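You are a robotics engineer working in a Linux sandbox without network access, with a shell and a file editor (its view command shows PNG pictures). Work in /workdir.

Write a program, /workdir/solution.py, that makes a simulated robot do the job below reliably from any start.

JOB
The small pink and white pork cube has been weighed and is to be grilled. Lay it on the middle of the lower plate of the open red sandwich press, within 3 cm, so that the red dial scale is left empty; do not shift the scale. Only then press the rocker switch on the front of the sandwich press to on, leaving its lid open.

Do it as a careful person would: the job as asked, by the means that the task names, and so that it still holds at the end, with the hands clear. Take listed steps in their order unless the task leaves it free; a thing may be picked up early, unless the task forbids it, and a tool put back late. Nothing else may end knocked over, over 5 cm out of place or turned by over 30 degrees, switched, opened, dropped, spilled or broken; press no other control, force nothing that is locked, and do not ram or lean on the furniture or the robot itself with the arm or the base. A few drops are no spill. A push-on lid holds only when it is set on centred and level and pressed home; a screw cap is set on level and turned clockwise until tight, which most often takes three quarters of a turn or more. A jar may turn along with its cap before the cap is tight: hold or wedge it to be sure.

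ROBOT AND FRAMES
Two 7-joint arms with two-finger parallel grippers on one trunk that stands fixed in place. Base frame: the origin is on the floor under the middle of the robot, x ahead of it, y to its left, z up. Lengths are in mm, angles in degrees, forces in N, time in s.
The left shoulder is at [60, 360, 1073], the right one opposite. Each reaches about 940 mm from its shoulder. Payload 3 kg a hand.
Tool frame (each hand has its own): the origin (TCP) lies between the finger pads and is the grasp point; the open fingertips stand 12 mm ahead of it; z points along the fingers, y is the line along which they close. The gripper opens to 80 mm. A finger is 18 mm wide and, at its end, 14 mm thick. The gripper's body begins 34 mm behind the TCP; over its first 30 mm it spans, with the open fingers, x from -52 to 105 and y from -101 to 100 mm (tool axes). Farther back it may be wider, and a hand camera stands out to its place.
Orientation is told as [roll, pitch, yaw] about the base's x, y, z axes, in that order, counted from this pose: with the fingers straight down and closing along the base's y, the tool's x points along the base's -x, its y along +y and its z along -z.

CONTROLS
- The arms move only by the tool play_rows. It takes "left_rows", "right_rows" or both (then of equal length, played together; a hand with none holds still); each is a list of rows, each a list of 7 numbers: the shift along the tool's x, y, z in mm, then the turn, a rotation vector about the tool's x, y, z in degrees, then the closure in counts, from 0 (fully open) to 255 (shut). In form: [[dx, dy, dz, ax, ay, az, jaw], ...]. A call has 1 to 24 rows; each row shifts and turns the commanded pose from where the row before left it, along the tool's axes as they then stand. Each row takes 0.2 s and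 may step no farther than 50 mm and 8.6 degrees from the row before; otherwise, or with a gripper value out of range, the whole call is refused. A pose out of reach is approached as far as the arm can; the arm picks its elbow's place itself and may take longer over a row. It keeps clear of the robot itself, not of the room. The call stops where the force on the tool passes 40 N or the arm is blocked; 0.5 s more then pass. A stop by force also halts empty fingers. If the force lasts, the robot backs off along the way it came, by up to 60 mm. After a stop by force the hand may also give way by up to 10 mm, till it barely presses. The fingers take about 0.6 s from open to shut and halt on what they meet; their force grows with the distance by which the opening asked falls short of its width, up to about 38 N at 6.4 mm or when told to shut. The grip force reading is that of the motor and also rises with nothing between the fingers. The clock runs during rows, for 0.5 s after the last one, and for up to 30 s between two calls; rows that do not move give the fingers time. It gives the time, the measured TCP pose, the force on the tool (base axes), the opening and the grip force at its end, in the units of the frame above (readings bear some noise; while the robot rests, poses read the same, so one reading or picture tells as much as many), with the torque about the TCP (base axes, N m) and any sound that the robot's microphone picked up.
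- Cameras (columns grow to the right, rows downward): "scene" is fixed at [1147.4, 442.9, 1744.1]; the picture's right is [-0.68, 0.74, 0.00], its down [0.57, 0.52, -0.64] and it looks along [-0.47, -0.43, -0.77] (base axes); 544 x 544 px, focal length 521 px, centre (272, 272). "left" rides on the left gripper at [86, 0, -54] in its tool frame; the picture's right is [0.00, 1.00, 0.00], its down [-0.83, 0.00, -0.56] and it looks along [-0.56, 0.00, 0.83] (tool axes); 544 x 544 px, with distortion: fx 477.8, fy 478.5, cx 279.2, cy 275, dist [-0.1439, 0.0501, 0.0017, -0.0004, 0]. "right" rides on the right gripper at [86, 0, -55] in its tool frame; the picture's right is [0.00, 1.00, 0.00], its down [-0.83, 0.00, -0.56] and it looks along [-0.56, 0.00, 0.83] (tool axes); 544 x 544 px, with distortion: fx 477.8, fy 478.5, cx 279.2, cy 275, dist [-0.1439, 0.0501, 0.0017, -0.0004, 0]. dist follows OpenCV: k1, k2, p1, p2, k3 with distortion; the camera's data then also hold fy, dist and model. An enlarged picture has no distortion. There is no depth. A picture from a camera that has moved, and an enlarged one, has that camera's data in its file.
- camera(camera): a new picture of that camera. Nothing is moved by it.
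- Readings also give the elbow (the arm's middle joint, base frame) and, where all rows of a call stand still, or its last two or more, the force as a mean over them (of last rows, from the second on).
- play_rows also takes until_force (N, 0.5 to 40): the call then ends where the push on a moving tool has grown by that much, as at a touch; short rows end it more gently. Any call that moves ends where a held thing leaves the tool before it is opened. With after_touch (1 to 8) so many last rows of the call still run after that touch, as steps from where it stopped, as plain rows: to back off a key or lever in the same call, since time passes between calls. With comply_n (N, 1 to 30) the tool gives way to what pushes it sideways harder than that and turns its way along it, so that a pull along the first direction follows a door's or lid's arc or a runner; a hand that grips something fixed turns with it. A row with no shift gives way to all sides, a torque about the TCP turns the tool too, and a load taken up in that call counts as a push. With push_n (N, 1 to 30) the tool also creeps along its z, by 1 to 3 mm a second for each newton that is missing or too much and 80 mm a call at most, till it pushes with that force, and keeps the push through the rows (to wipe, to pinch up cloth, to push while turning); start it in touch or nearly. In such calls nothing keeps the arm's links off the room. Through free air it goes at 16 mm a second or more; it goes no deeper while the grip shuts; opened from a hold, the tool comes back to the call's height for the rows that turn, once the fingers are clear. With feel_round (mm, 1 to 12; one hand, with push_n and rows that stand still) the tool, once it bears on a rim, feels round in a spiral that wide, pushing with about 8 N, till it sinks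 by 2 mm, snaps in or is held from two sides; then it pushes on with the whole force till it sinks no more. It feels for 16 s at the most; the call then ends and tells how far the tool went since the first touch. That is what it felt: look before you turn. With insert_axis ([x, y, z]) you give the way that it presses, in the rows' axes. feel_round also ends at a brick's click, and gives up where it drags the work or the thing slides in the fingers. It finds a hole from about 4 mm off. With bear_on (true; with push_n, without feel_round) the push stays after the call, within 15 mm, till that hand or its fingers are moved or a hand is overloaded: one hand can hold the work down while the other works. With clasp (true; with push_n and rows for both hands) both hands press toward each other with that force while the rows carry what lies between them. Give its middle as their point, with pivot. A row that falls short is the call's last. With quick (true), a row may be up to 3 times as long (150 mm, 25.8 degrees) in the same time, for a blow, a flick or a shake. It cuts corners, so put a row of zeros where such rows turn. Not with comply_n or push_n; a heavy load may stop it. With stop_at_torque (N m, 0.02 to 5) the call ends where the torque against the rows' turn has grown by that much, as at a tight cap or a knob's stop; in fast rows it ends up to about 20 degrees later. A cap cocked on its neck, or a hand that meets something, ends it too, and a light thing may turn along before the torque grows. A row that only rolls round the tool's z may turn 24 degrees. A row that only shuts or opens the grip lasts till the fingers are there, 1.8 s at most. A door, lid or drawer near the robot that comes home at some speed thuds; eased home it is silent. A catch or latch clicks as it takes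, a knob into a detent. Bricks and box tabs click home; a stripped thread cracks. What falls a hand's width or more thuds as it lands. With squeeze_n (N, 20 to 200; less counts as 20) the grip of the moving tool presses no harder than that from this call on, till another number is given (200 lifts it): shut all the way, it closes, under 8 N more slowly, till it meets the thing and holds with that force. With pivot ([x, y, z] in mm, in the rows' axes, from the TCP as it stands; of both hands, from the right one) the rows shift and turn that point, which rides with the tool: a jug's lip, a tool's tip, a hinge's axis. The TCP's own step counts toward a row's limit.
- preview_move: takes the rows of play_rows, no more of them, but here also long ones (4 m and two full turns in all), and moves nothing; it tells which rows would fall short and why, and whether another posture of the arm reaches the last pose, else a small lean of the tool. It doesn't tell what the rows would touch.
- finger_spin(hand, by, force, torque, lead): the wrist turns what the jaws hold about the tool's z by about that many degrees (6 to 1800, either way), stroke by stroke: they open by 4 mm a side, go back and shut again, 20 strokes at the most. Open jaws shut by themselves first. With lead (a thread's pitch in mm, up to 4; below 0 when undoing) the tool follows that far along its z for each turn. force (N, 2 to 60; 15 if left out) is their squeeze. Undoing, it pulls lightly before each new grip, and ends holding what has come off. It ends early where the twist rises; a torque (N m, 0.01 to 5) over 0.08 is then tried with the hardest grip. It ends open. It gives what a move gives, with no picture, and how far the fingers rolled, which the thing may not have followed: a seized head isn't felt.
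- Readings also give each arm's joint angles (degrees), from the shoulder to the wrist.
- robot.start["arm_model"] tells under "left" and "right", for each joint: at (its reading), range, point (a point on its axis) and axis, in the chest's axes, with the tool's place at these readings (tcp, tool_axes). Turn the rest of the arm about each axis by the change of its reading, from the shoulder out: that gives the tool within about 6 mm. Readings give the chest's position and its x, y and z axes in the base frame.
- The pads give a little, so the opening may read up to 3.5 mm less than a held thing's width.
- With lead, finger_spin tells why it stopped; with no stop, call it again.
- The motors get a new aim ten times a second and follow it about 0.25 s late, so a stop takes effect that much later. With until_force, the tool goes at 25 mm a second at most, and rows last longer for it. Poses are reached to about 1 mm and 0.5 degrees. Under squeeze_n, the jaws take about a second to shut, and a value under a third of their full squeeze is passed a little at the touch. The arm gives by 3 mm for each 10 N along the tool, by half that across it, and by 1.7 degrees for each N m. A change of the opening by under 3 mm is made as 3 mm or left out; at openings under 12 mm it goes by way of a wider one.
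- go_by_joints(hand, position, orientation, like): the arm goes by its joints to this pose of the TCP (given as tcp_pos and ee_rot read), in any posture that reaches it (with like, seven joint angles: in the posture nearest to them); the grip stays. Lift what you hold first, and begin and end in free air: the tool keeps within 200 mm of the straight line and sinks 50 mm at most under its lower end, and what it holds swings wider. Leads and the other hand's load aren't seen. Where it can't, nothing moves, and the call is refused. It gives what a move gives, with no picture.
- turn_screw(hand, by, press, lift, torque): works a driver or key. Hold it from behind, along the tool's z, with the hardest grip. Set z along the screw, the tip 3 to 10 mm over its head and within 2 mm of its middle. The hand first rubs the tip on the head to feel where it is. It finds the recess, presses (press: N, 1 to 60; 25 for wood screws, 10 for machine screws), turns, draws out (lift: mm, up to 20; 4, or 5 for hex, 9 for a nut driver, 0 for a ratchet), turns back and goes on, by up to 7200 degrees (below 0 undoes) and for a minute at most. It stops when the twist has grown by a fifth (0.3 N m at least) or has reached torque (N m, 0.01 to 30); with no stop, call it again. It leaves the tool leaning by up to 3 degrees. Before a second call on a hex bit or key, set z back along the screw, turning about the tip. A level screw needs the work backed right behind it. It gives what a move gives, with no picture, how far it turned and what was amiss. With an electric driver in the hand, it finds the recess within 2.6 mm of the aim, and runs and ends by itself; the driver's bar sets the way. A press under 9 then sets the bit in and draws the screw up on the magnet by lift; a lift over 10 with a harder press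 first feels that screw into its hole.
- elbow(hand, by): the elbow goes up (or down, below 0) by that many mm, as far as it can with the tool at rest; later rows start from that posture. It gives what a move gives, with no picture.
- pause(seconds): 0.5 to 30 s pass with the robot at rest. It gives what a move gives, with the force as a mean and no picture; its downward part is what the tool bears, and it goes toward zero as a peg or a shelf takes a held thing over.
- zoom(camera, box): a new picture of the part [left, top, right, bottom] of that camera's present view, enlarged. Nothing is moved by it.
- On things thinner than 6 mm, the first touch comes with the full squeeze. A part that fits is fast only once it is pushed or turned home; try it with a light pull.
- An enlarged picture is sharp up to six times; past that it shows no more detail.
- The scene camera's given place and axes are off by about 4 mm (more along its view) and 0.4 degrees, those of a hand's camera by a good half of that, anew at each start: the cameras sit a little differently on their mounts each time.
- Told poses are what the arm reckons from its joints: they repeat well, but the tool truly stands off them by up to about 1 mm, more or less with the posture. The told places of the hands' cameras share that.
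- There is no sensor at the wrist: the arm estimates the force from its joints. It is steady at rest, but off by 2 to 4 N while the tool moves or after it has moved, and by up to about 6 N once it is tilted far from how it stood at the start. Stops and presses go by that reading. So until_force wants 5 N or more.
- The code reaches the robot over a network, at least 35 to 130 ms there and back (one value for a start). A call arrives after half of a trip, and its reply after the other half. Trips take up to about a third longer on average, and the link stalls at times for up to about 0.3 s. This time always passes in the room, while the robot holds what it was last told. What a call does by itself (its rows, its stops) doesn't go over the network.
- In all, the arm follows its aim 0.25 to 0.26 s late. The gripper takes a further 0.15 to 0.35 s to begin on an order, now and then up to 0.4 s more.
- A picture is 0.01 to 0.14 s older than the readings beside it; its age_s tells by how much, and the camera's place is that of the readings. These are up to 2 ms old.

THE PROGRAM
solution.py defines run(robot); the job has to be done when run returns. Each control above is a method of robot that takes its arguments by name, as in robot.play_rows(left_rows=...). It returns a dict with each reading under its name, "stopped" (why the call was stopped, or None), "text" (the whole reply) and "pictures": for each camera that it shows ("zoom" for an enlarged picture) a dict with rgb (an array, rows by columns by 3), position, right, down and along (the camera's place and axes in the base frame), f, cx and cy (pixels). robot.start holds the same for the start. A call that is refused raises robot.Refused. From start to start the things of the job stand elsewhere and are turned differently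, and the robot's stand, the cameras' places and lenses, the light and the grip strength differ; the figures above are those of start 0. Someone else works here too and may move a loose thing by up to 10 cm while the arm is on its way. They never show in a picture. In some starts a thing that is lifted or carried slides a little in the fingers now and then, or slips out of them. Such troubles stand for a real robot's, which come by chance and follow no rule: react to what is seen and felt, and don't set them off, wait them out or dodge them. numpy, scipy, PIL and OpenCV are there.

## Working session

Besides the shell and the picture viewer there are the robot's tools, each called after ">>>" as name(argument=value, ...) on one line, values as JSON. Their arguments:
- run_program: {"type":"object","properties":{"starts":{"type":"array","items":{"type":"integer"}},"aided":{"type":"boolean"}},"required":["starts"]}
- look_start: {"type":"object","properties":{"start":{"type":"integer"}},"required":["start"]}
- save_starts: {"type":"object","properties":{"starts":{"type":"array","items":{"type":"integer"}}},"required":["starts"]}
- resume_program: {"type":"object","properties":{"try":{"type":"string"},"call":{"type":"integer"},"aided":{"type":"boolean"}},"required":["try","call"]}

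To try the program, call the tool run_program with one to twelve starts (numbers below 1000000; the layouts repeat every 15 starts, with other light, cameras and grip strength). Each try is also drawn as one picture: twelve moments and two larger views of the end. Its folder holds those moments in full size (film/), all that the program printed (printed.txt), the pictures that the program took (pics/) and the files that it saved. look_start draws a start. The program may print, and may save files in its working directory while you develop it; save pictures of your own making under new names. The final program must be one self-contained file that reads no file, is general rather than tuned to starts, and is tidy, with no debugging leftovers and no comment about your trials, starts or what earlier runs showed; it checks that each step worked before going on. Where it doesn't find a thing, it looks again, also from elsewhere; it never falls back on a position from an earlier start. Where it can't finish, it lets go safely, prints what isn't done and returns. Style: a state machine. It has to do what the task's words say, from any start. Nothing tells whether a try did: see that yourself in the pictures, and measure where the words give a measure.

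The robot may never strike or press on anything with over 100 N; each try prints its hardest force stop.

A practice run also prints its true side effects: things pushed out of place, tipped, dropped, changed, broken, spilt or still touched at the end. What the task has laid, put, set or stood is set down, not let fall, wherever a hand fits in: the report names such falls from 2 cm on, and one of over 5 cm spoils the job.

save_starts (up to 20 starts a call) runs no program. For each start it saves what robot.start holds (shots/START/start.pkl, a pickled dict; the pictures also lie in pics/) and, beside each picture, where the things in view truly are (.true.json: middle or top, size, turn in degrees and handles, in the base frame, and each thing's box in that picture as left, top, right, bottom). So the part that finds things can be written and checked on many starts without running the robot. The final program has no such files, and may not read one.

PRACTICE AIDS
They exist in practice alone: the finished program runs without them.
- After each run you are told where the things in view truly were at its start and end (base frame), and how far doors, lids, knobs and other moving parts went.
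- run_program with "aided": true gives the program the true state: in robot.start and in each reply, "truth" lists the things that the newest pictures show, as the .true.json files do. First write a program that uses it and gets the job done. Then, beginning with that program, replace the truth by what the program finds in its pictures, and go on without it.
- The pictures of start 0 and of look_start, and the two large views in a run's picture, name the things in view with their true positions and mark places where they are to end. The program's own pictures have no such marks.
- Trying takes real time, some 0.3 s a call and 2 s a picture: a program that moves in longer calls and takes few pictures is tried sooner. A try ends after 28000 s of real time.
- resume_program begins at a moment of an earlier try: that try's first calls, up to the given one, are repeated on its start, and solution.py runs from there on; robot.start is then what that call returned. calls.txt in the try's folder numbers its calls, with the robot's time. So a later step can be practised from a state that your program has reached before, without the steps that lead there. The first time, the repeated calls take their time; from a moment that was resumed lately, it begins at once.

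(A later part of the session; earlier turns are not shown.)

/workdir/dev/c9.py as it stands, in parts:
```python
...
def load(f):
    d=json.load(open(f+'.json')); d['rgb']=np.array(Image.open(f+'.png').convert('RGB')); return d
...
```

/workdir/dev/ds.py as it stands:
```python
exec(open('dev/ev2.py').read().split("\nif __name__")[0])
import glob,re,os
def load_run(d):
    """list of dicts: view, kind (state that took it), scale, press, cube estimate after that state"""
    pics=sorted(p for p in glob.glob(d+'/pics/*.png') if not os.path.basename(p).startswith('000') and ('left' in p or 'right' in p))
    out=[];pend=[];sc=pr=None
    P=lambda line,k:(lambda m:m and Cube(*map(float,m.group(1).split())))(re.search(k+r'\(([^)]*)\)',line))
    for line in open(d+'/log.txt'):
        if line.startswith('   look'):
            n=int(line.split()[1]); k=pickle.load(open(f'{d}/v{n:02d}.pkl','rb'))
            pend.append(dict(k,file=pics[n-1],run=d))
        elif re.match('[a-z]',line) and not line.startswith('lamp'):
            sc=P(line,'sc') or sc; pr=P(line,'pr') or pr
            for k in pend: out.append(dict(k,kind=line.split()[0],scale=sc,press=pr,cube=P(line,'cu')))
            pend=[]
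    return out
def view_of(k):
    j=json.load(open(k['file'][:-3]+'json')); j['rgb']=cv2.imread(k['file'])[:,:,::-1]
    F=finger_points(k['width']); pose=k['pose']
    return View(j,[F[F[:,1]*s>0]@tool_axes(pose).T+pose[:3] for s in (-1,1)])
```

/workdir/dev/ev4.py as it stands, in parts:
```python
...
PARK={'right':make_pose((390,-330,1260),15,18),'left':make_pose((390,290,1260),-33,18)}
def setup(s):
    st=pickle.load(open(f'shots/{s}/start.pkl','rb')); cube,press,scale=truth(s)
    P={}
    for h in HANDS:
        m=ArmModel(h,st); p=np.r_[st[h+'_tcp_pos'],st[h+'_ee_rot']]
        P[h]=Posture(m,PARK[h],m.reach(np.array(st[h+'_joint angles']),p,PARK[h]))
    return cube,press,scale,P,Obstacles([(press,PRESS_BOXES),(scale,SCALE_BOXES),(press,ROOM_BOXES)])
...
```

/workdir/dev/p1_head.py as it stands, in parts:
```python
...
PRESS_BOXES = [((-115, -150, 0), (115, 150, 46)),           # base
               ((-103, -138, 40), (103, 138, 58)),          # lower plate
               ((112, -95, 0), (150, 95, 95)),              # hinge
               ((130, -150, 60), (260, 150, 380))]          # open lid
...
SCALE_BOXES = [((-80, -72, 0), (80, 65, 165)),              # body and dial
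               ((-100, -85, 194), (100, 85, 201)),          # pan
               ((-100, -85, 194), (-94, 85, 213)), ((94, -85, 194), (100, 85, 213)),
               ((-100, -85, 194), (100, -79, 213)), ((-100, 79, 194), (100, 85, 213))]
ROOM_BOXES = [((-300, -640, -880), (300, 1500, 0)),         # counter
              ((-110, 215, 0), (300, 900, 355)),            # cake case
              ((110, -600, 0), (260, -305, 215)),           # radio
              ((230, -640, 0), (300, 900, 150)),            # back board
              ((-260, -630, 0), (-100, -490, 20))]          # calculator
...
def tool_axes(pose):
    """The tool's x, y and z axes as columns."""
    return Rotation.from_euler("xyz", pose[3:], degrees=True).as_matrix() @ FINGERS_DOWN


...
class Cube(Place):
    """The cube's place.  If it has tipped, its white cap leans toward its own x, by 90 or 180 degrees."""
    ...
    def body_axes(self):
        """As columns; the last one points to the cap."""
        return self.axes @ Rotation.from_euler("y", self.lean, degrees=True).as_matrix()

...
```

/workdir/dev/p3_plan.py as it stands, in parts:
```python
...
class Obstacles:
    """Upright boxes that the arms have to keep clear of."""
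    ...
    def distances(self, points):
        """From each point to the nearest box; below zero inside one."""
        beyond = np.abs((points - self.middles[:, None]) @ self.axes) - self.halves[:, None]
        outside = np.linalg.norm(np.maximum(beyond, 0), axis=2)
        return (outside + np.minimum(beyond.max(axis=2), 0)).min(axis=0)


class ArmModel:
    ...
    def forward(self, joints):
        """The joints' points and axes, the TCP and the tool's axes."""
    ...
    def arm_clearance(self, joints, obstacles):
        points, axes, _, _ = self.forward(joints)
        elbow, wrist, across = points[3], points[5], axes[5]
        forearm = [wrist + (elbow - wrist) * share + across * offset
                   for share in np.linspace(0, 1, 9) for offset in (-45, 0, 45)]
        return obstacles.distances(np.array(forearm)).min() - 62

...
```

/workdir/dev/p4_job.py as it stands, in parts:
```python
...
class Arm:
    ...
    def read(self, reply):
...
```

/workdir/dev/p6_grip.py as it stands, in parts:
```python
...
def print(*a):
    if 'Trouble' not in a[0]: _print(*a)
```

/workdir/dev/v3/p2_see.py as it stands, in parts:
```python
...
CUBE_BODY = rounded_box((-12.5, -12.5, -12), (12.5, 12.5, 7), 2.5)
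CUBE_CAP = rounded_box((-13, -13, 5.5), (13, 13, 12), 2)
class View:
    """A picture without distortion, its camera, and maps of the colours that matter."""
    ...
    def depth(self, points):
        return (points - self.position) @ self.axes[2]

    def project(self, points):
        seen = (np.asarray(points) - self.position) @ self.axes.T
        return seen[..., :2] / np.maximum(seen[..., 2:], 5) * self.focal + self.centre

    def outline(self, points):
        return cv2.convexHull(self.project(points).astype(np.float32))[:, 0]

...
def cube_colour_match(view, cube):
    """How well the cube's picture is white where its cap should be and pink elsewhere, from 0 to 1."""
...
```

```bash
cd /workdir; grep -v "^   t=\|^   look\|^      cube" runs/023_start20/log.txt | cut -c1-120 | head -70; echo ======; grep -v "^   look\|^      cube" runs/023_start16/log.txt | sed 's/ q=\[[^]]*\]//' | cut -c1-150 | head -64
```

```text
survey sc(656 -263 880 47) pr(840 94 880 -0) cu(655 -266 1081 48 0)
approach_cube ('left', '(655 -266 1099 0 30 -222)', '(840 94 956 0 30 -199)')
aim_at_cube cu(655 -268 1081 47 0)
grasp w=24.3
survey sc(656 -263 880 46) pr(841 93 880 -0) cu(675 31 880 25 180)
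approach_cube ('left', '(675 31 898 0 -28 25)', '(793 118 956 0 40 -118)')
aim_at_cube cu(676 38 880 26 90)
approach_cube ('left', '(676 38 898 0 20 -154)', '(796 123 956 0 20 -118)')
aim_at_cube cu(684 84 880 29 180)
approach_cube ('left', '(684 84 898 0 48 -151)', '(792 119 956 0 -28 42)')
aim_at_cube cu(683 83 880 29 180)
grasp w=24.3
carry w=24.3
set_down w=55.5
survey sc(656 -263 880 46) pr(841 95 880 -0) cu(795 125 938 40 90)
approach_cube ('left', '(795 125 954 0 0 -140)', '(796 125 954 0 0 2)')
aim_at_cube cu(794 119 938 42 180)
approach_cube ('left', '(794 119 956 0 -28 -48)', '(793 119 956 0 40 -118)')
aim_at_cube cu(799 120 938 44 90)
approach_cube ('left', '(799 120 954 0 0 -136)', '(796 125 954 0 0 2)')
aim_at_cube cu(794 119 938 43 180)
approach_cube ('left', '(794 119 956 0 -28 -47)', '(793 119 956 0 40 -118)')
aim_at_cube cu(799 120 938 43 90)
approach_cube ('left', '(799 120 954 0 0 -137)', '(796 125 954 0 0 2)')
aim_at_cube cu(794 119 938 42 180)
approach_cube ('left', '(794 119 956 0 -28 -48)', '(793 119 956 0 40 -118)')
aim_at_cube cu(799 120 938 44 90)
approach_cube ('left', '(799 120 954 0 0 -136)', '(796 125 954 0 0 2)')
aim_at_cube cu(794 119 938 42 180)
approach_cube ('left', '(794 119 956 0 -28 -48)', '(793 119 956 0 40 -118)')
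aim_at_cube cu(799 119 938 44 90)
approach_cube ('left', '(799 119 954 0 0 -136)', '(796 125 954 0 0 2)')
aim_at_cube cu(794 119 938 42 180)
approach_cube ('left', '(794 119 956 0 -28 -48)', '(793 119 956 0 40 -118)')
aim_at_cube cu(799 120 938 43 90)
approach_cube ('left', '(799 120 954 0 0 -137)', '(796 125 954 0 0 2)')
aim_at_cube cu(794 119 938 43 180)
approach_cube ('left', '(794 119 956 0 -28 -47)', '(793 119 956 0 40 -118)')
aim_at_cube cu(799 119 938 44 90)
approach_cube ('left', '(799 119 954 0 0 -136)', '(796 125 954 0 0 2)')
aim_at_cube cu(794 119 938 43 180)
approach_cube ('left', '(794 119 956 0 -28 -47)', '(793 119 956 0 40 -118)')
aim_at_cube cu(799 120 938 44 90)
approach_cube ('left', '(799 120 954 0 0 -136)', '(796 125 954 0 0 2)')
aim_at_cube cu(794 119 938 42 180)
approach_cube ('left', '(794 119 956 0 -28 -48)', '(793 119 956 0 40 -118)')
aim_at_cube cu(799 120 938 44 90)
approach_cube ('left', '(799 120 954 0 0 -136)', '(796 125 954 0 0 2)')
aim_at_cube cu(794 119 938 43 180)
approach_cube ('left', '(794 119 956 0 -28 -47)', '(793 119 956 0 40 -118)')
aim_at_cube cu(799 120 938 44 90)
approach_cube ('left', '(799 120 954 0 0 -136)', '(796 125 954 0 0 2)')
aim_at_cube cu(794 119 938 43 180)
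approach_cube ('left', '(794 119 956 0 -28 -47)', '(793 119 956 0 40 -118)')
aim_at_cube cu(799 120 938 43 90)
approach_cube ('left', '(799 120 956 0 -28 -47)', '(793 119 956 0 40 -118)')
give_up w=55.5
======
   t=0.0 l [544.0, 286.7, 1249.1, 0.0, -0.1, 0.0] w=79.9 F=[0.0, 0.0, 0.0]  
   t=0.0 r [461.6, -240.4, 1322.5, 0.0, 0.0, 0.0] w=79.9 F=[0.0, 0.0, 0.0]  
   t=2.3 l [390.2, 290.4, 1260.3, 0.1, -18.1, -33.0] w=79.9 F=[1.4, -0.7, -1.1]  
   t=4.0 r [389.9, -329.7, 1260.1, -0.1, -18.1, 15.0] w=79.9 F=[1.3, 1.9, 0.7]  
survey sc(693 -158 880 71) pr(894 142 880 -0) cu(690 -159 1081 72 0)
   t=15.5 l [389.9, 290.5, 1260.1, 0.1, -18.0, -32.9] w=55.9 F=[0.9, 0.0, -0.7]  
   t=19.8 l [657.7, -149.7, 1161.9, -0.1, -28.0, -17.8] w=55.9 F=[1.7, 0.8, -0.4]  
approach_cube ('left', '(690 -159 1099 0 -28 -18)', '(894 142 956 0 -28 -15)')
aim_at_cube cu(712 -110 1081 69 0)
   t=23.8 l [657.9, -149.2, 1161.5, -0.2, -28.0, -17.7] w=45.9 F=[-1.0, 2.1, -1.8]  
   t=24.8 l [688.7, -102.6, 1164.2, -0.1, -20.1, -20.6] w=45.9 F=[-0.9, 0.4, -1.4]  
approach_cube ('left', '(712 -110 1099 0 -20 -21)', '(894 142 956 0 -20 -15)')
aim_at_cube cu(710 -112 1081 -20 0)
   t=26.7 l [696.1, -106.2, 1139.3, -0.1, -19.8, -20.0] w=45.9 F=[-1.4, 1.8, 0.1]  
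   t=29.5 l [710.7, -110.5, 1098.6, 0.0, -20.2, -19.5] w=45.9 F=[-1.2, 0.2, -0.3]  
   t=31.9 l [710.3, -111.0, 1098.7, 0.5, -20.1, -19.6] w=24.4 F=[-0.8, 1.0, 0.6]  
   t=33.8 l [702.4, -108.4, 1140.9, -0.1, -20.3, -19.4] w=24.4 F=[0.3, -0.6, -1.5]  
grasp w=24.4
   t=36.2 l [736.4, 62.7, 1140.5, -0.2, -19.8, -15.5] w=24.4 F=[0.0, -2.1, -0.6]  
   t=38.4 l [740.0, 80.9, 1015.1, -0.1, -19.9, -15.0] w=45.5 F=[2.1, -0.6, -0.4]  ['heard: thud']
   t=39.8 l [740.1, 81.4, 1014.7, -0.1, -19.9, -15.0] w=55.5 F=[1.4, -0.7, -0.7]  
   t=43.7 l [389.5, 288.9, 1260.8, -0.1, -18.1, -33.0] w=55.5 F=[0.4, 0.6, -1.0]  
survey sc(692 -158 880 71) pr(893 141 880 -0) cu(743 79 880 -12 0)
   t=53.2 l [389.9, 289.1, 1261.1, -0.1, -17.9, -32.9] w=55.5 F=[-0.7, 0.0, 0.3]  
   t=57.2 l [711.1, 87.1, 959.6, 0.1, -27.8, -12.6] w=55.5 F=[-1.3, 0.9, -0.9]  
approach_cube ('left', '(743 79 898 0 -28 -12)', '(893 141 956 0 -28 -15)')
aim_at_cube cu(740 80 880 -14 0)
   t=59.3 l [721.6, 84.5, 935.3, 0.2, -28.1, -13.9] w=55.5 F=[-0.9, 0.7, -0.2]  
   t=62.2 l [739.9, 79.6, 899.4, 0.2, -28.1, -14.0] w=55.5 F=[-1.0, -0.1, -0.4]  
   t=64.7 l [739.9, 79.7, 899.4, -0.2, -28.2, -13.8] w=24.4 F=[-1.5, 0.6, -2.1]  
   t=66.3 l [731.0, 82.0, 934.0, -0.2, -27.8, -13.4] w=14.4 F=[0.7, 0.8, -0.2] stopped in row 6 (left hand): the held thing left the tool; the command
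grasp w=14.4
   t=67.3 l [731.0, 82.1, 933.9, -0.1, -27.9, -13.5] w=0.0 F=[0.1, 0.9, -1.3]  
   t=68.9 l [731.0, 82.1, 933.9, -0.1, -27.9, -13.5] w=56.2 F=[0.0, 0.7, -1.4]  
recover w=56.2
   t=73.2 l [389.9, 289.6, 1260.3, -0.2, -18.2, -33.0] w=56.2 F=[0.9, -0.5, -2.0]  
survey sc(692 -158 880 71) pr(894 142 880 -0) cu(740 81 880 -11 0)
   t=82.0 l [390.1, 289.9, 1260.4, -0.3, -18.0, -32.9] w=56.2 F=[1.3, -0.7, -2.6]  
   t=86.0 l [707.5, 88.2, 959.8, 0.4, -28.1, -10.9] w=56.2 F=[-1.1, 0.6, 0.7]  
approach_cube ('left', '(740 81 898 0 -28 -11)', '(894 142 956 0 -28 -15)')
aim_at_cube cu(737 81 880 79 0)
   t=87.9 l [717.2, 85.4, 935.0, -0.2, -28.1, -11.1] w=56.2 F=[-1.3, 1.4, 1.2]  
   t=90.7 l [737.3, 81.0, 898.4, -0.2, -28.1, -11.1] w=56.2 F=[-1.2, 2.3, -0.4]  
   t=92.6 l [737.3, 81.0, 898.7, 0.3, -27.7, -11.3] w=24.4 F=[-0.2, 0.4, -1.6]  
   t=94.4 l [726.1, 84.5, 938.4, -0.3, -27.8, -11.0] w=24.4 F=[1.4, 2.2, -4.1]  
grasp w=24.4
   t=95.8 l [737.4, 101.7, 997.1, 0.1, -28.3, -14.5] w=24.4 F=[0.0, 0.7, -1.9]  
   t=98.0 l [882.4, 144.8, 996.1, 0.1, -28.1, -15.1] w=24.4 F=[-1.5, 0.8, -1.8]  
carry w=24.4
   t=99.7 l [893.5, 141.3, 974.0, 0.1, -28.0, -14.6] w=24.4 F=[0.9, -0.9, -0.9]  
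   t=104.1 l [893.7, 141.5, 957.4, -0.4, -28.1, -14.4] w=24.4 F=[-1.3, 1.9, 2.7]  
   t=105.5 l [893.7, 141.6, 954.4, -0.3, -28.1, -14.4] w=55.5 F=[0.0, 1.1, 0.8]  
   t=107.8 l [861.2, 150.5, 1016.5, -0.4, -28.1, -14.4] w=55.5 F=[1.0, 1.4, -1.5]  
set_down w=55.5
   t=112.8 l [391.0, 289.8, 1261.1, -0.1, -18.3, -32.9] w=55.5 F=[-0.3, -0.7, -3.1]  
survey sc(693 -158 880 70) pr(893 141 880 0) cu(900 141 938 -13 0)
   t=121.7 l [391.2, 289.7, 1261.4, -0.1, -18.1, -32.9] w=79.9 F=[-1.0, -0.5, -2.6]  
   t=125.6 l [709.2, 77.5, 979.5, 0.5, -12.0, 3.9] w=79.9 F=[-0.2, 0.7, -0.8]  
lamp max 55 area 0.0
approach_rocker pr(887 141 880 -0) on=False
   t=131.8 l [605.8, 128.5, 1009.9, -0.1, -12.0, 4.0] w=79.9 F=[2.0, -0.1, -3.1]  
   t=135.9 l [535.2, 163.0, 1032.4, -0.1, -11.6, 3.5] w=79.9 F=[2.3, -0.3, -0.4]  
   t=141.3 l [630.0, 123.4, 975.5, 0.0, -11.9, 3.5] w=79.9 F=[-0.9, 0.9, 0.3]  
   t=146.7 l [726.1, 83.9, 919.2, 0.0, -11.9, 3.5] w=79.9 F=[0.8, -0.5, -0.4]  
```

```bash
cd /workdir; grep -v "^   look\|^      cube" runs/023_start16/log.txt | sed 's/ q=\[[^]]*\]//' | cut -c1-150 | tail -n +65; cat > dev/c12.py <<'E'
exec(open('dev/ds.py').read())
L=load_run('runs/023_start20'); ims=[]
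for k in [k for k in L if k['kind']=='aim_at_cube'][1:7]:
    v=view_of(k); c=k['cube']; u=cv2.cvtColor(np.clip(v.rgb,0,255).astype(np.uint8),cv2.COLOR_RGB2BGR)
    p=v.project(c.middle); h=35*v.focal[0]/v.depth(c.middle); z=-120/h
    M=np.array([[z,0,120-z*p[0]],[0,z,120-z*p[1]]]); cr=cv2.warpAffine(u,M,(240,240),flags=cv2.INTER_CUBIC)
    for pts,col in((CUBE_BODY,(0,255,0)),(CUBE_CAP,(255,200,0))):
        o=v.outline(pts@c.body_axes.T+c.middle)@M[:,:2].T+M[:,2]; cv2.polylines(cr,[o.round().astype(np.int32)],True,col,1)
    m=[round(float(cube_colour_match(v,Cube(*c.point,c.yaw+t,l))),2) for t,l in [(0, 0), (0, 90), (90, 90), (180, 90), (270, 90), (0, 180)]]
    print(os.path.basename(k['file']),c.lean,round(c.yaw),m,k['pose'].round())
    ims.append(cr)
cv2.imwrite('dev/v.jpg',np.hstack(ims))
E
python3 dev/c12.py
```

```text
   t=148.1 l [737.4, 77.5, 910.7, 0.0, -11.9, 4.0] w=79.9 F=[0.2, 0.7, -0.1]  
   t=149.9 l [745.2, 78.7, 910.9, 0.0, -11.9, 4.0] w=79.9 F=[-2.1, 0.4, -3.0]  
   t=151.0 l [747.6, 77.8, 911.3, -0.2, -12.5, 3.6] w=79.9 F=[1.6, 1.3, -0.6]  
   t=152.0 l [749.5, 78.1, 911.0, 0.2, -11.9, 3.5] w=79.9 F=[-0.6, 0.5, -0.4]  
   t=153.0 l [751.9, 77.7, 911.3, 0.1, -12.0, 4.0] w=79.9 F=[-0.1, 2.6, 0.4]  
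   t=154.0 l [752.8, 77.6, 910.5, 0.0, -11.9, 3.3] w=79.9 F=[-4.7, 1.5, -0.7]  
   t=155.0 l [754.6, 77.8, 909.8, 0.1, -11.7, 3.3] w=79.9 F=[-7.3, 0.7, -0.1]  ['heard: click']
   t=156.4 l [739.3, 77.6, 911.5, 0.0, -12.2, 4.3] w=79.9 F=[0.6, 0.7, -1.9]  
   t=157.7 l [739.3, 77.6, 980.8, 0.0, -12.2, 4.3] w=79.9 F=[-0.1, -1.1, -2.3]  
   t=158.7 l [704.3, 78.7, 980.1, -0.2, -12.3, 3.9] w=79.9 F=[2.5, 0.7, 0.6]  
lamp max 253 area 13.4
press_rocker pr(887 141 880 -1) on=True
   t=162.9 l [390.6, 288.5, 1261.3, 0.0, -17.9, -32.9] w=79.9 F=[0.6, 0.2, -1.7]  
survey sc(696 -156 880 68) pr(894 142 880 0) cu(901 141 938 77 0)
029_left.png 90.0 26 [0.53, 0.96, 0.82, 0.27, 0.75, 0.94] [646.  17. 960.  -0. -28.  26.]
035_left.png 180.0 29 [0.05, 0.71, 0.8, 0.8, 0.63, 0.97] [ 654.   28.  963.    0.   20. -154.]
039_left.png 180.0 29 [0.68, 0.93, 0.92, 0.82, 0.87, 0.98] [ 639.   59.  945.    0.   48. -151.]
064_left.png 180.0 42 [0.46, 0.65, 0.81, 0.8, 0.78, 0.87] [ 794.  125. 1023.   -0.    0. -140.]
070_left.png 90.0 44 [0.59, 0.98, 0.34, 0.76, 0.92, 0.85] [ 772.  144. 1018.    0.  -28.  -48.]
076_left.png 180.0 43 [0.46, 0.68, 0.76, 0.71, 0.71, 0.78] [ 798.  120. 1024.   -0.    0. -136.]
```

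View /workdir/dev/v.jpg

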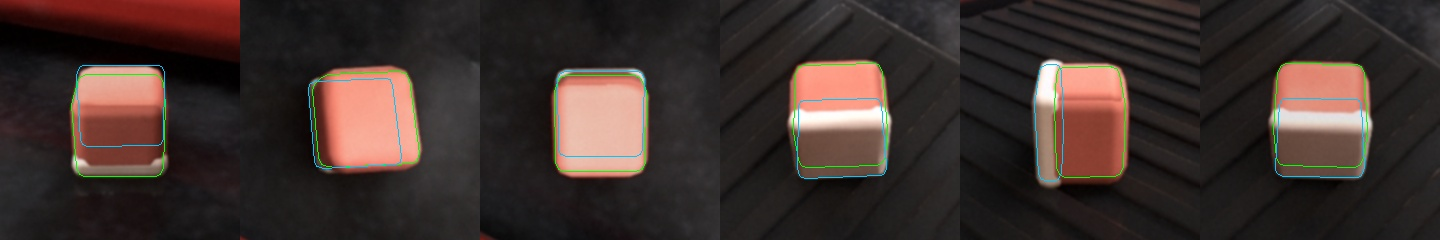

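```bash
cd /workdir; grep "t=1[2-6]" runs/023_start16/log.txt | sed -n '1,7p;14,18p' | cut -c1-130; cat > dev/c13.py <<'E'
exec(open('dev/ev4.py').read().split("\nif __name__")[0])
import re,ast
np.set_printoptions(suppress=True,precision=0,linewidth=200)
run=sys.argv[1]; s=int(sys.argv[2]); t0,t1=float(sys.argv[3]),float(sys.argv[4])
cube,press,scale,P,obs=setup(s); m=P['left'].model; print(scale,press)
so=Obstacles([(scale,SCALE_BOXES)]); so.halves=so.halves-Obstacles.DOUBT
rows=[(float(a),np.array(ast.literal_eval(b)),np.array(ast.literal_eval(c),float)) for a,b,c in re.findall(r't=([\d.]+) l (\[[^]]*\]) q=(\[[^]]*\])',open(run+'/log.txt').read())]
rows=[r for r in rows if t0<=r[0]<=t1]
for (ta,a,qa),(tb,b,qb) in zip(rows,rows[1:]):
    best=(1e9,); arm=1e9
    for u in np.linspace(0,1,15):
        p=a+(b-a)*u; d=so.distances(m.balls[:,:3]@tool_axes(p).T+p[:3])-m.balls[:,3]
        if d.min()<best[0]: best=(round(d.min()),round(u,2),m.balls[d.argmin()])
        arm=min(arm,m.arm_clearance(qa+(qb-qa)*u,so))
    print(ta,tb,best,'arm',round(arm))
E
python3 dev/c13.py runs/023_start16 16 120 165; ls runs/023_start16/film
```

```text
   t=15.5 l [389.9, 290.5, 1260.1, 0.1, -18.0, -32.9] q=[12, -50, -3, 138, 5, 75, -23] w=55.9 F=[0.9, 0.0, -0.7]  
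   t=121.7 l [391.2, 289.7, 1261.4, -0.1, -18.1, -32.9] q=[-25, -54, 19, 136, 28, 83, -45] w=79.9 F=[-1.0, -0.5, -2.6]  
   t=125.6 l [709.2, 77.5, 979.5, 0.5, -12.0, 3.9] q=[-110, -43, 124, 94, 37, 52, 8] w=79.9 F=[-0.2, 0.7, -0.8]  
   t=131.8 l [605.8, 128.5, 1009.9, -0.1, -12.0, 4.0] q=[-84, -24, 105, 122, 26, 44, 10] w=79.9 F=[2.0, -0.1, -3.1]  
   t=135.9 l [535.2, 163.0, 1032.4, -0.1, -11.6, 3.5] q=[-50, -24, 72, 136, 26, 45, 8] w=79.9 F=[2.3, -0.3, -0.4]  
   t=141.3 l [630.0, 123.4, 975.5, 0.0, -11.9, 3.5] q=[-96, -29, 116, 118, 31, 42, 7] w=79.9 F=[-0.9, 0.9, 0.3]  
   t=146.7 l [726.1, 83.9, 919.2, 0.0, -11.9, 3.5] q=[-116, -48, 130, 93, 40, 47, 6] w=79.9 F=[0.8, -0.5, -0.4]  
   t=155.0 l [754.6, 77.8, 909.8, 0.1, -11.7, 3.3] q=[-121, -53, 132, 84, 41, 51, 6] w=79.9 F=[-7.3, 0.7, -0.1]  ['heard: click']
   t=156.4 l [739.3, 77.6, 911.5, 0.0, -12.2, 4.3] q=[-119, -50, 132, 89, 40, 48, 7] w=79.9 F=[0.6, 0.7, -1.9]  
   t=157.7 l [739.3, 77.6, 980.8, 0.0, -12.2, 4.3] q=[-116, -46, 127, 87, 37, 55, 9] w=79.9 F=[-0.1, -1.1, -2.3]  
   t=158.7 l [704.3, 78.7, 980.1, -0.2, -12.3, 3.9] q=[-111, -40, 126, 97, 34, 50, 9] w=79.9 F=[2.5, 0.7, 0.6]  
   t=162.9 l [390.6, 288.5, 1261.3, 0.0, -17.9, -32.9] q=[-23, -53, 18, 136, 27, 82, -44] w=79.9 F=[0.6, 0.2, -1.7]  
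Place(x=692.0, y=-161.0, z=880.0, yaw=69.0) Place(x=889.0, y=140.0, z=880.0, yaw=0.0)
121.7 125.6 (20, np.float64(1.0), array([  17.,  -97., -101.,    4.])) arm 59
125.6 131.8 (20, np.float64(0.0), array([  17.,  -97., -101.,    4.])) arm 59
131.8 135.9 (72, np.float64(0.0), array([-17., -97., -54.,   4.])) arm 178
135.9 141.3 (62, np.float64(1.0), array([ -17.,  -97., -101.,    4.])) arm 140
141.3 146.7 (48, np.float64(0.43), array([   0.,  -97., -101.,    4.])) arm 31
146.7 148.1 (51, np.float64(0.86), array([  17.,  -97., -101.,    4.])) arm 20
148.1 149.9 (51, np.float64(0.0), array([  17.,  -97., -101.,    4.])) arm 19
149.9 151.0 (55, np.float64(1.0), array([  17.,  -97., -101.,    4.])) arm 18
151.0 152.0 (55, np.float64(0.0), array([  17.,  -97., -101.,    4.])) arm 10
152.0 153.0 (56, np.float64(0.43), array([  17.,  -97., -101.,    4.])) arm 10
153.0 154.0 (56, np.float64(0.0), array([  17.,  -97., -101.,    4.])) arm 16
154.0 155.0 (57, np.float64(0.29), array([  17.,  -97., -101.,    4.])) arm 12
155.0 156.4 (52, np.float64(1.0), array([  17.,  -97., -101.,    4.])) arm 12
156.4 157.7 (32, np.float64(1.0), array([  17.,  -97., -101.,    4.])) arm 22
157.7 158.7 (20, np.float64(1.0), array([  17.,  -97., -101.,    4.])) arm 46
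158.7 162.9 (20, np.float64(0.0), array([  17.,  -97., -101.,    4.])) arm 68
00_0s.png
01_24s.png
02_36s.png
03_53s.png
04_65s.png
05_82s.png
06_88s.png
07_100s.png
08_113s.png
09_132s.png
10_150s.png
11_163s.png
```

View /workdir/runs/023_start16/film.png

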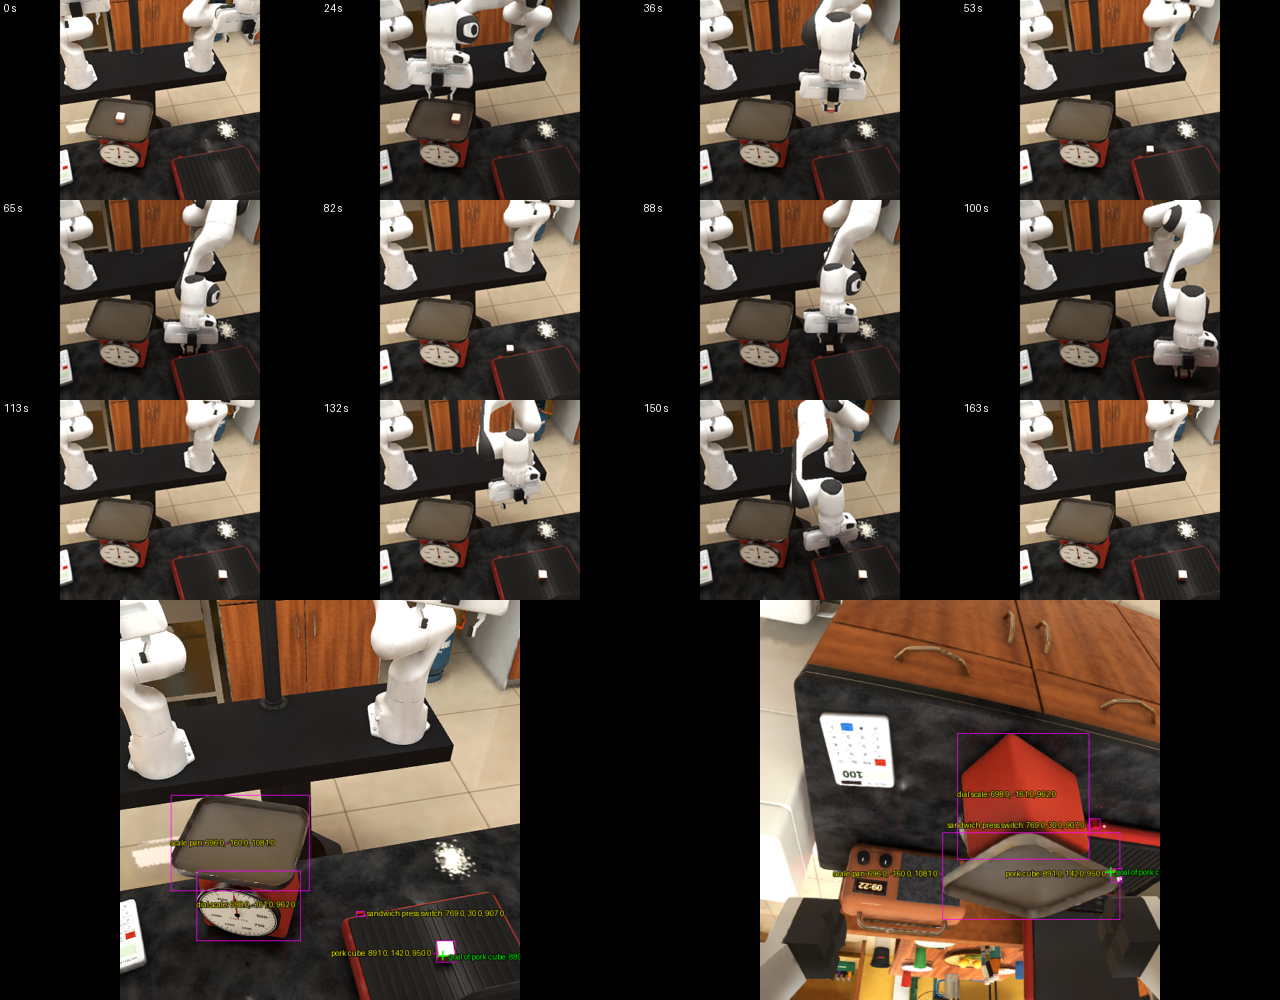

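```bash
cd /workdir; cat > dev/c14.py <<'E'
exec(open('dev/ev4.py').read().split("\nif __name__")[0])
import re,ast,glob
np.set_printoptions(suppress=True,precision=0,linewidth=200)
S={s:setup(s) for s in range(15)}
out=[]
for d in sorted(sum((glob.glob('runs/'+a) for a in sys.argv[1:]),[])):
    try: txt=open(d+'/log.txt').read()
    except Exception: continue
    s=int(d.split('start')[1])%15; cube,press,scale,P,obs=S[s]
    so=Obstacles([(scale,SCALE_BOXES),(press,PRESS_BOXES),(press,ROOM_BOXES)]); so.halves=so.halves-Obstacles.DOUBT
    best=None; parks=[]
    for a,h,b,c in re.findall(r't=([\d.]+) ([lr]) (\[[^]]*\]) q=(\[[^]]*\])',txt):
        h={'l':'left','r':'right'}[h]; q=np.array(ast.literal_eval(c),float); p=np.array(ast.literal_eval(b)); m=P[h].model
        cl=m.arm_clearance(q,so)
        if best is None or cl<best[0]: best=(cl,d[5:],a,h[0],p,q,m.forward(q)[0][3])
        if h=='left' and np.linalg.norm(p[:3]-PARK[h][:3])<5: parks.append(int(m.forward(q)[0][3][1]))
    out.append((*best,parks))
out.sort(key=lambda r:r[0])
print(len(out),[round(r[0]) for r in out])
for r in out[:14]: print(round(r[0]),*[str(x).replace('.','').replace('  ',' ') for x in r[1:7]],r[7][:12])
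E
python3 dev/c14.py '0*'; python3 - <<'E'
import pickle
st=pickle.load(open('/workdir/shots/1/start.pkl','rb')); print(st['arm_model']['left']['range'], st['left_elbow'], st['left_joint angles'])
E
```

```text
[[-164.0, 164.0], [-99.0, 99.0], [-164.0, 164.0], [6.0, 174.0], [-164.0, 164.0], [-33.0, 179.0], [-209.0, 119.0]] [63.1, 348.0, 1399.0] [9.6, -13.6, 7.6, 106.9, 1.8, 86.6, 16.9]Traceback (most recent call last):
  File "/workdir/dev/c14.py", line 17, in <module>
    out.append((*best,parks))
               ^^^^^^^^^^^^^
TypeError: Value after * must be an iterable, not NoneType
```

```bash
cd /workdir; sed -i 's/    out.append((\*best,parks))/    if best: out.append((*best,parks))/' dev/c14.py; python3 dev/c14.py '0*'
```

```text
58 [9, 10, 11, 14, 18, 23, 25, 27, 29, 32, 36, 36, 37, 38, 38, 39, 42, 42, 43, 45, 46, 48, 49, 49, 49, 51, 52, 52, 53, 54, 54, 55, 55, 55, 56, 57, 58, 61, 63, 63, 63, 64, 64, 64, 68, 71, 72, 72, 76, 76, 77, 78, 81, 90, 91, 97, 125, 180]
9 022_start3 1083 r [686 85 918  0 -20 56] [ 30 40  5 88  7 33 -28] [ 287 -221 1262] [402, 402, 531, 531, 152, 152, 162, 164, 159, 159, 162, 162]
10 023_start16 1520 l [750 78 911  0 -12  4] [-120 -52 132  85  40  50  6] [ 255 146 1224] [403, 403, 344, 344, 323, 324, 247, 247, 256]
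11 013_start122 11492 l [810 254 998 -0 -10  1] [-16 41 33 78 -27 58 23] [ 322 388 1266] [411, 411, 323, 323, 320, 320, 320, 320, 290, 290, 310, 310]
14 013_start4 4953 l [855 252 966  0 -28 -28] [-23 48 38 82 -28 33 -9] [ 336 422 1236] [402, 402, 246, 246, 588, 588, 623, 623, 624, 624, 601, 601]
18 013_start121 3447 l [ 818 121 1013  -0  40 -113] [ 14 64 37 39 -72 94 -76] [ 352 236 1152] [403, 403, 352, 352, 344, 344, 225, 220, 276, 277, 276, 277]
23 015_start131 432 l [ 822 168 1023  0 -20 -55] [ 14 39 -4 73 19 55 -53] [ 317 302 1267] [434, 431, 403, 403, 398]
25 011_start0 2068 l [838 173 957 -0 -20 -54] [ -4 48 22 72 -3 48 -42] [ 348 349 1228] [403, 403, 349, 349, 302, 302, 264, 264, 519, 519, 159, 159]
27 010_start116 466 l [ 825 161 1022  -0 -20 -56] [ 8 40  6 71 12 55 -50] [ 322 314 1263] [403, 403, 365, 365, 357]
29 014_start120 847 l [ 844 191 1022  -0 -20 -53] [ 13 44 -5 66 21 58 -53] [ 333 304 1243] [423, 423]
32 023_start17 936 l [ 819 197 1001  0  48 -192] [ -6  35  14  98 -57  1 -132] [ 308 366 1286] [403, 403, 403, 403, 419, 419, 420]
36 023_start20 2889 l [ 800 119 1024  0  -0 -136] [ 12  51  11  48  -9  81 -116] [ 347 283 1209] [403, 403, 390, 390, 336, 336, 373]
36 015_start127 439 r [769 33 956  0 -20 -31] [ 29 53  6 57 -26 63 74] [ 320 -206 1198] [419, 419, 414, 414, 414]
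37 016_start7 900 r [771 32 957  0 -20 -31] [ 28 54  9 56 -28 64 74] [ 322 -206 1193] [406, 406, 395, 395, 391]
38 023_start21 648 l [801 71 956  0 -20 -89] [ 16 51  3 61 19 63 -79] [ 345 274 1208] [402, 402, 386, 386, 386, 386, 414, 414, 447, 446, 443]
```

```bash
cd /workdir; cat > dev/c15.py <<'E'
exec(open('dev/ev4.py').read().split("\nif __name__")[0])
import re,ast,glob,os
def frame(d,f):
    s=int(d.split('start')[1]); cube,press,scale,P,obs=setup(s%15)
    t=float(re.search(r'_(\d+)s',f).group(1)); j=json.load(open(d+'/pics/000_scene.json')); im=cv2.imread(f); j['rgb']=im[:,:,::-1]; v=View(j)
    im=cv2.resize(im,None,fx=2,fy=2,interpolation=cv2.INTER_CUBIC)
    R=re.findall(r't=([\d.]+) ([lr]) (\[[^]]*\]) q=(\[[^]]*\])',open(d+'/log.txt').read())
    a,h,b,c=min(R,key=lambda r:abs(float(r[0])-t)); h={'l':'left','r':'right'}[h]
    pts,axes,_,_=P[h].model.forward(np.array(ast.literal_eval(c),float)); e,w,x=pts[3],pts[5],axes[5]
    for sh in (0,.25,.5,.75,1):
        for off,col,r in ((0,(255,0,0),62),(75,(0,200,0),55),(-75,(0,0,255),55)):
            p=w+(e-w)*sh+x*off; cv2.circle(im,tuple((v.project(p)*2+.5).round().astype(int).tolist()),int(2*r*v.focal[0]/v.depth(p)),col,1)
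    cx,cy=(v.project(w)*2).astype(int); cx=np.clip(cx,250,838); cy=np.clip(cy-60,250,838)
    print(d,f,h,a,x.round(2))
    return im[cy-250:cy+250,cx-250:cx+250]
F=[('runs/023_start16','10_150s'),('runs/023_start16','07_100s')]
ims=[frame(d,f'{d}/film/{f}.png') for d,f in F]
d='runs/023_start22'; ims.append(frame(d,sorted(glob.glob(d+'/film/*'))[2]))
cv2.imwrite('dev/v.jpg',np.hstack(ims))
E
python3 dev/c15.py
```

```text
runs/023_start16 runs/023_start16/film/10_150s.png left 149.9 [0.04 1.   0.02]
runs/023_start16 runs/023_start16/film/07_100s.png left 99.7 [0.45 0.89 0.12]
runs/023_start22 runs/023_start22/film/02_31s.png right 31.5 [-0.32  0.94 -0.12]
```

View /workdir/dev/v.jpg

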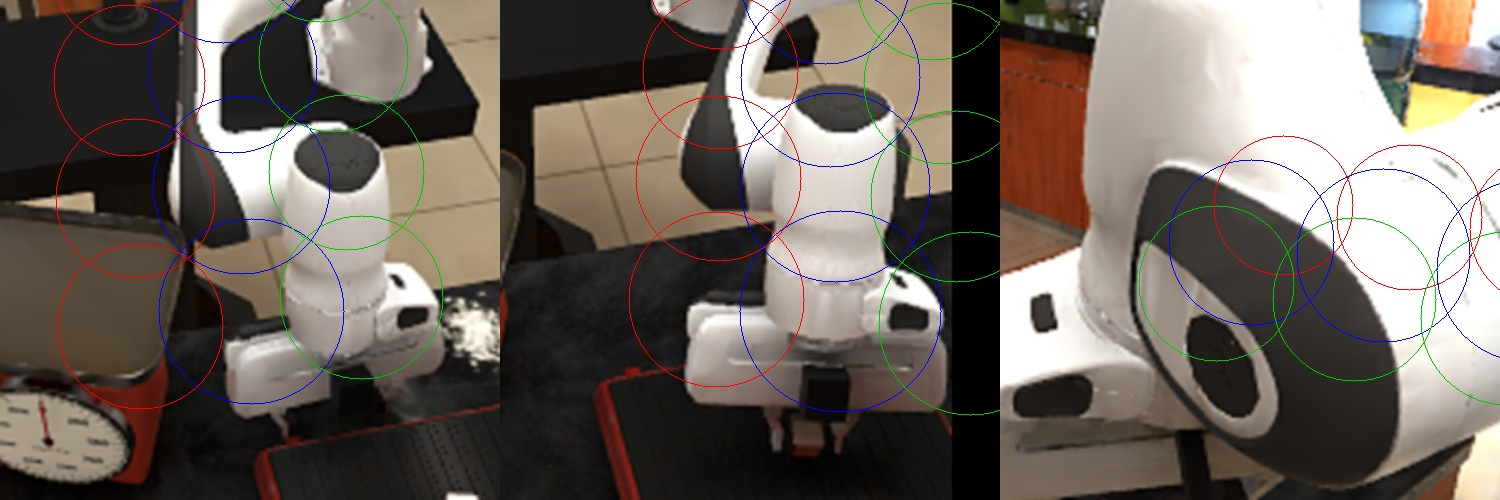

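```bash
cd /workdir; python3 -c "
from PIL import Image; print(Image.open('runs/023_start16/film/10_150s.png').size)"; sed -i "s/im=cv2.imread(f); j/im=cv2.resize(cv2.imread(f),(544,544)); j/; s/for sh in (0,.25,.5,.75,1):/for sh in (0,.3,.6,1):/" dev/c15.py; python3 dev/c15.py
```

```text
(640, 400)
runs/023_start16 runs/023_start16/film/10_150s.png left 149.9 [0.04 1.   0.02]
runs/023_start16 runs/023_start16/film/07_100s.png left 99.7 [0.45 0.89 0.12]
runs/023_start22 runs/023_start22/film/02_31s.png right 31.5 [-0.32  0.94 -0.12]
```

View /workdir/dev/v.jpg

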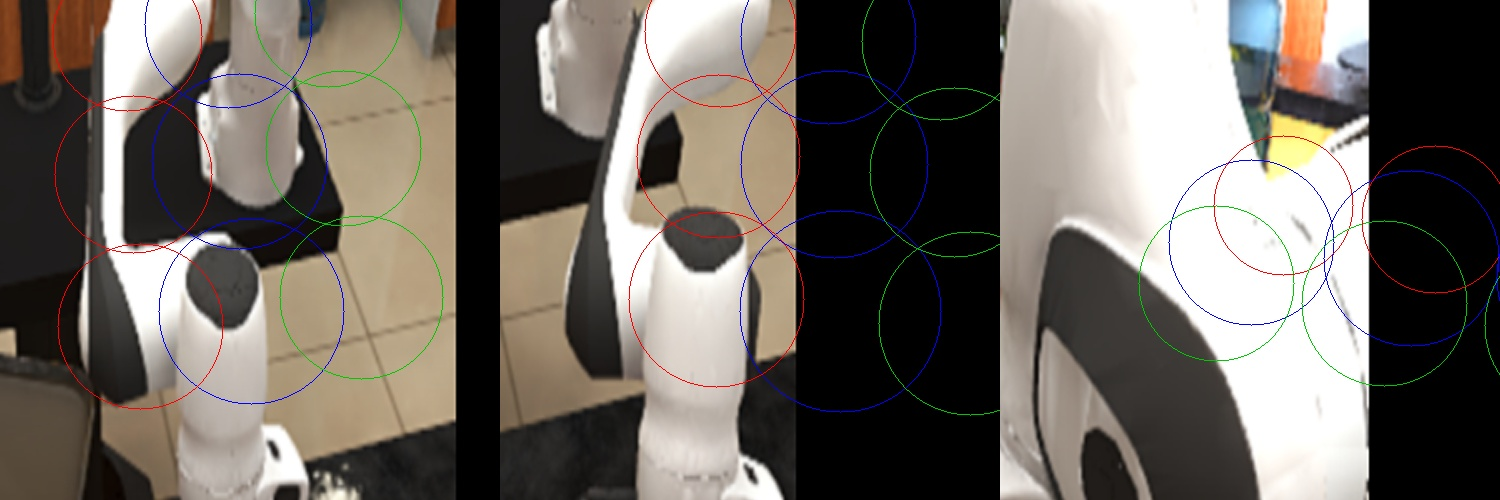

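```bash
cd /workdir; sed -i "s/cv2.resize(cv2.imread(f),(544,544))/cv2.resize(cv2.imread(f)[:,120:520],(544,544))/" dev/c15.py; python3 dev/c15.py
```

```text
runs/023_start16 runs/023_start16/film/10_150s.png left 149.9 [0.04 1.   0.02]
runs/023_start16 runs/023_start16/film/07_100s.png left 99.7 [0.45 0.89 0.12]
runs/023_start22 runs/023_start22/film/02_31s.png right 31.5 [-0.32  0.94 -0.12]
```

View /workdir/dev/v.jpg

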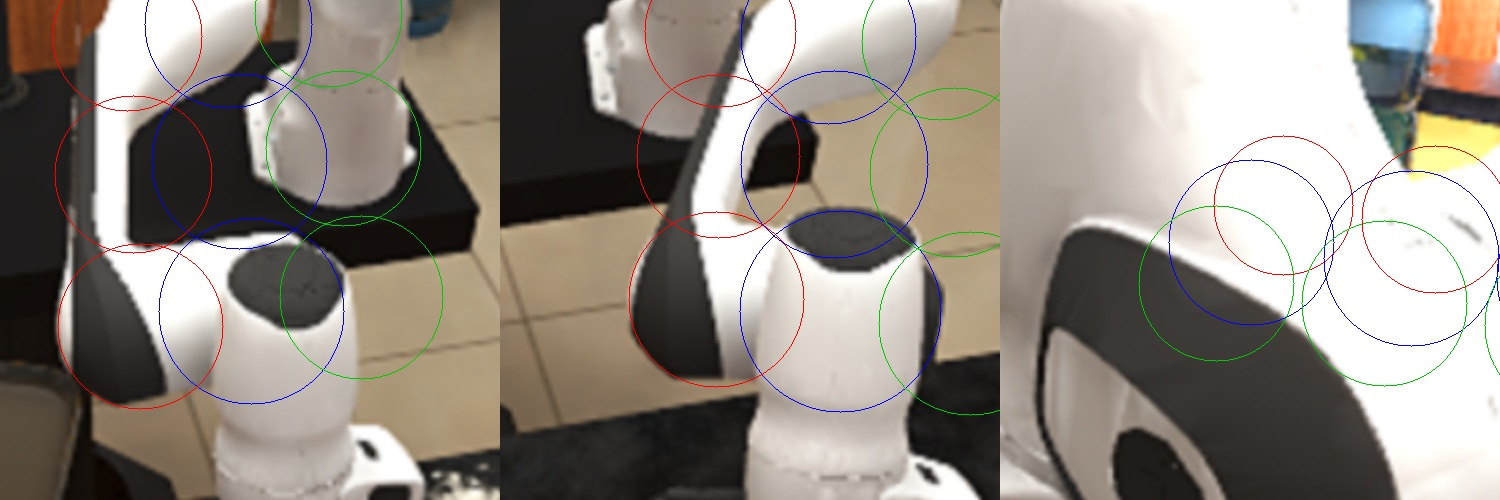

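```bash
cd /workdir; python3 - <<'E'
s=open('dev/c15.py').read().split("F=[(")[0]
s+='''
ims=[]
for d in ('runs/023_start15','runs/023_start23','runs/015_start128','runs/015_start135'):
    f=sorted(glob.glob(d+'/film/*'))[1 if '023' in d else 2]; ims.append(cv2.resize(frame(d,f),(380,380)))
cv2.imwrite('dev/v.jpg',np.hstack(ims))
'''
exec(s)
E
```

```text
runs/023_start15 runs/023_start15/film/01_16s.png right 16.0 [-0.11  0.99  0.04]
runs/023_start23 runs/023_start23/film/01_20s.png right 19.5 [-0.08  0.99  0.06]
runs/015_start128 runs/015_start128/film/02_22s.png right 21.8 [-0.02  0.94  0.34]
runs/015_start135 runs/015_start135/film/02_26s.png right 26.4 [-0.03  0.96  0.28]
```

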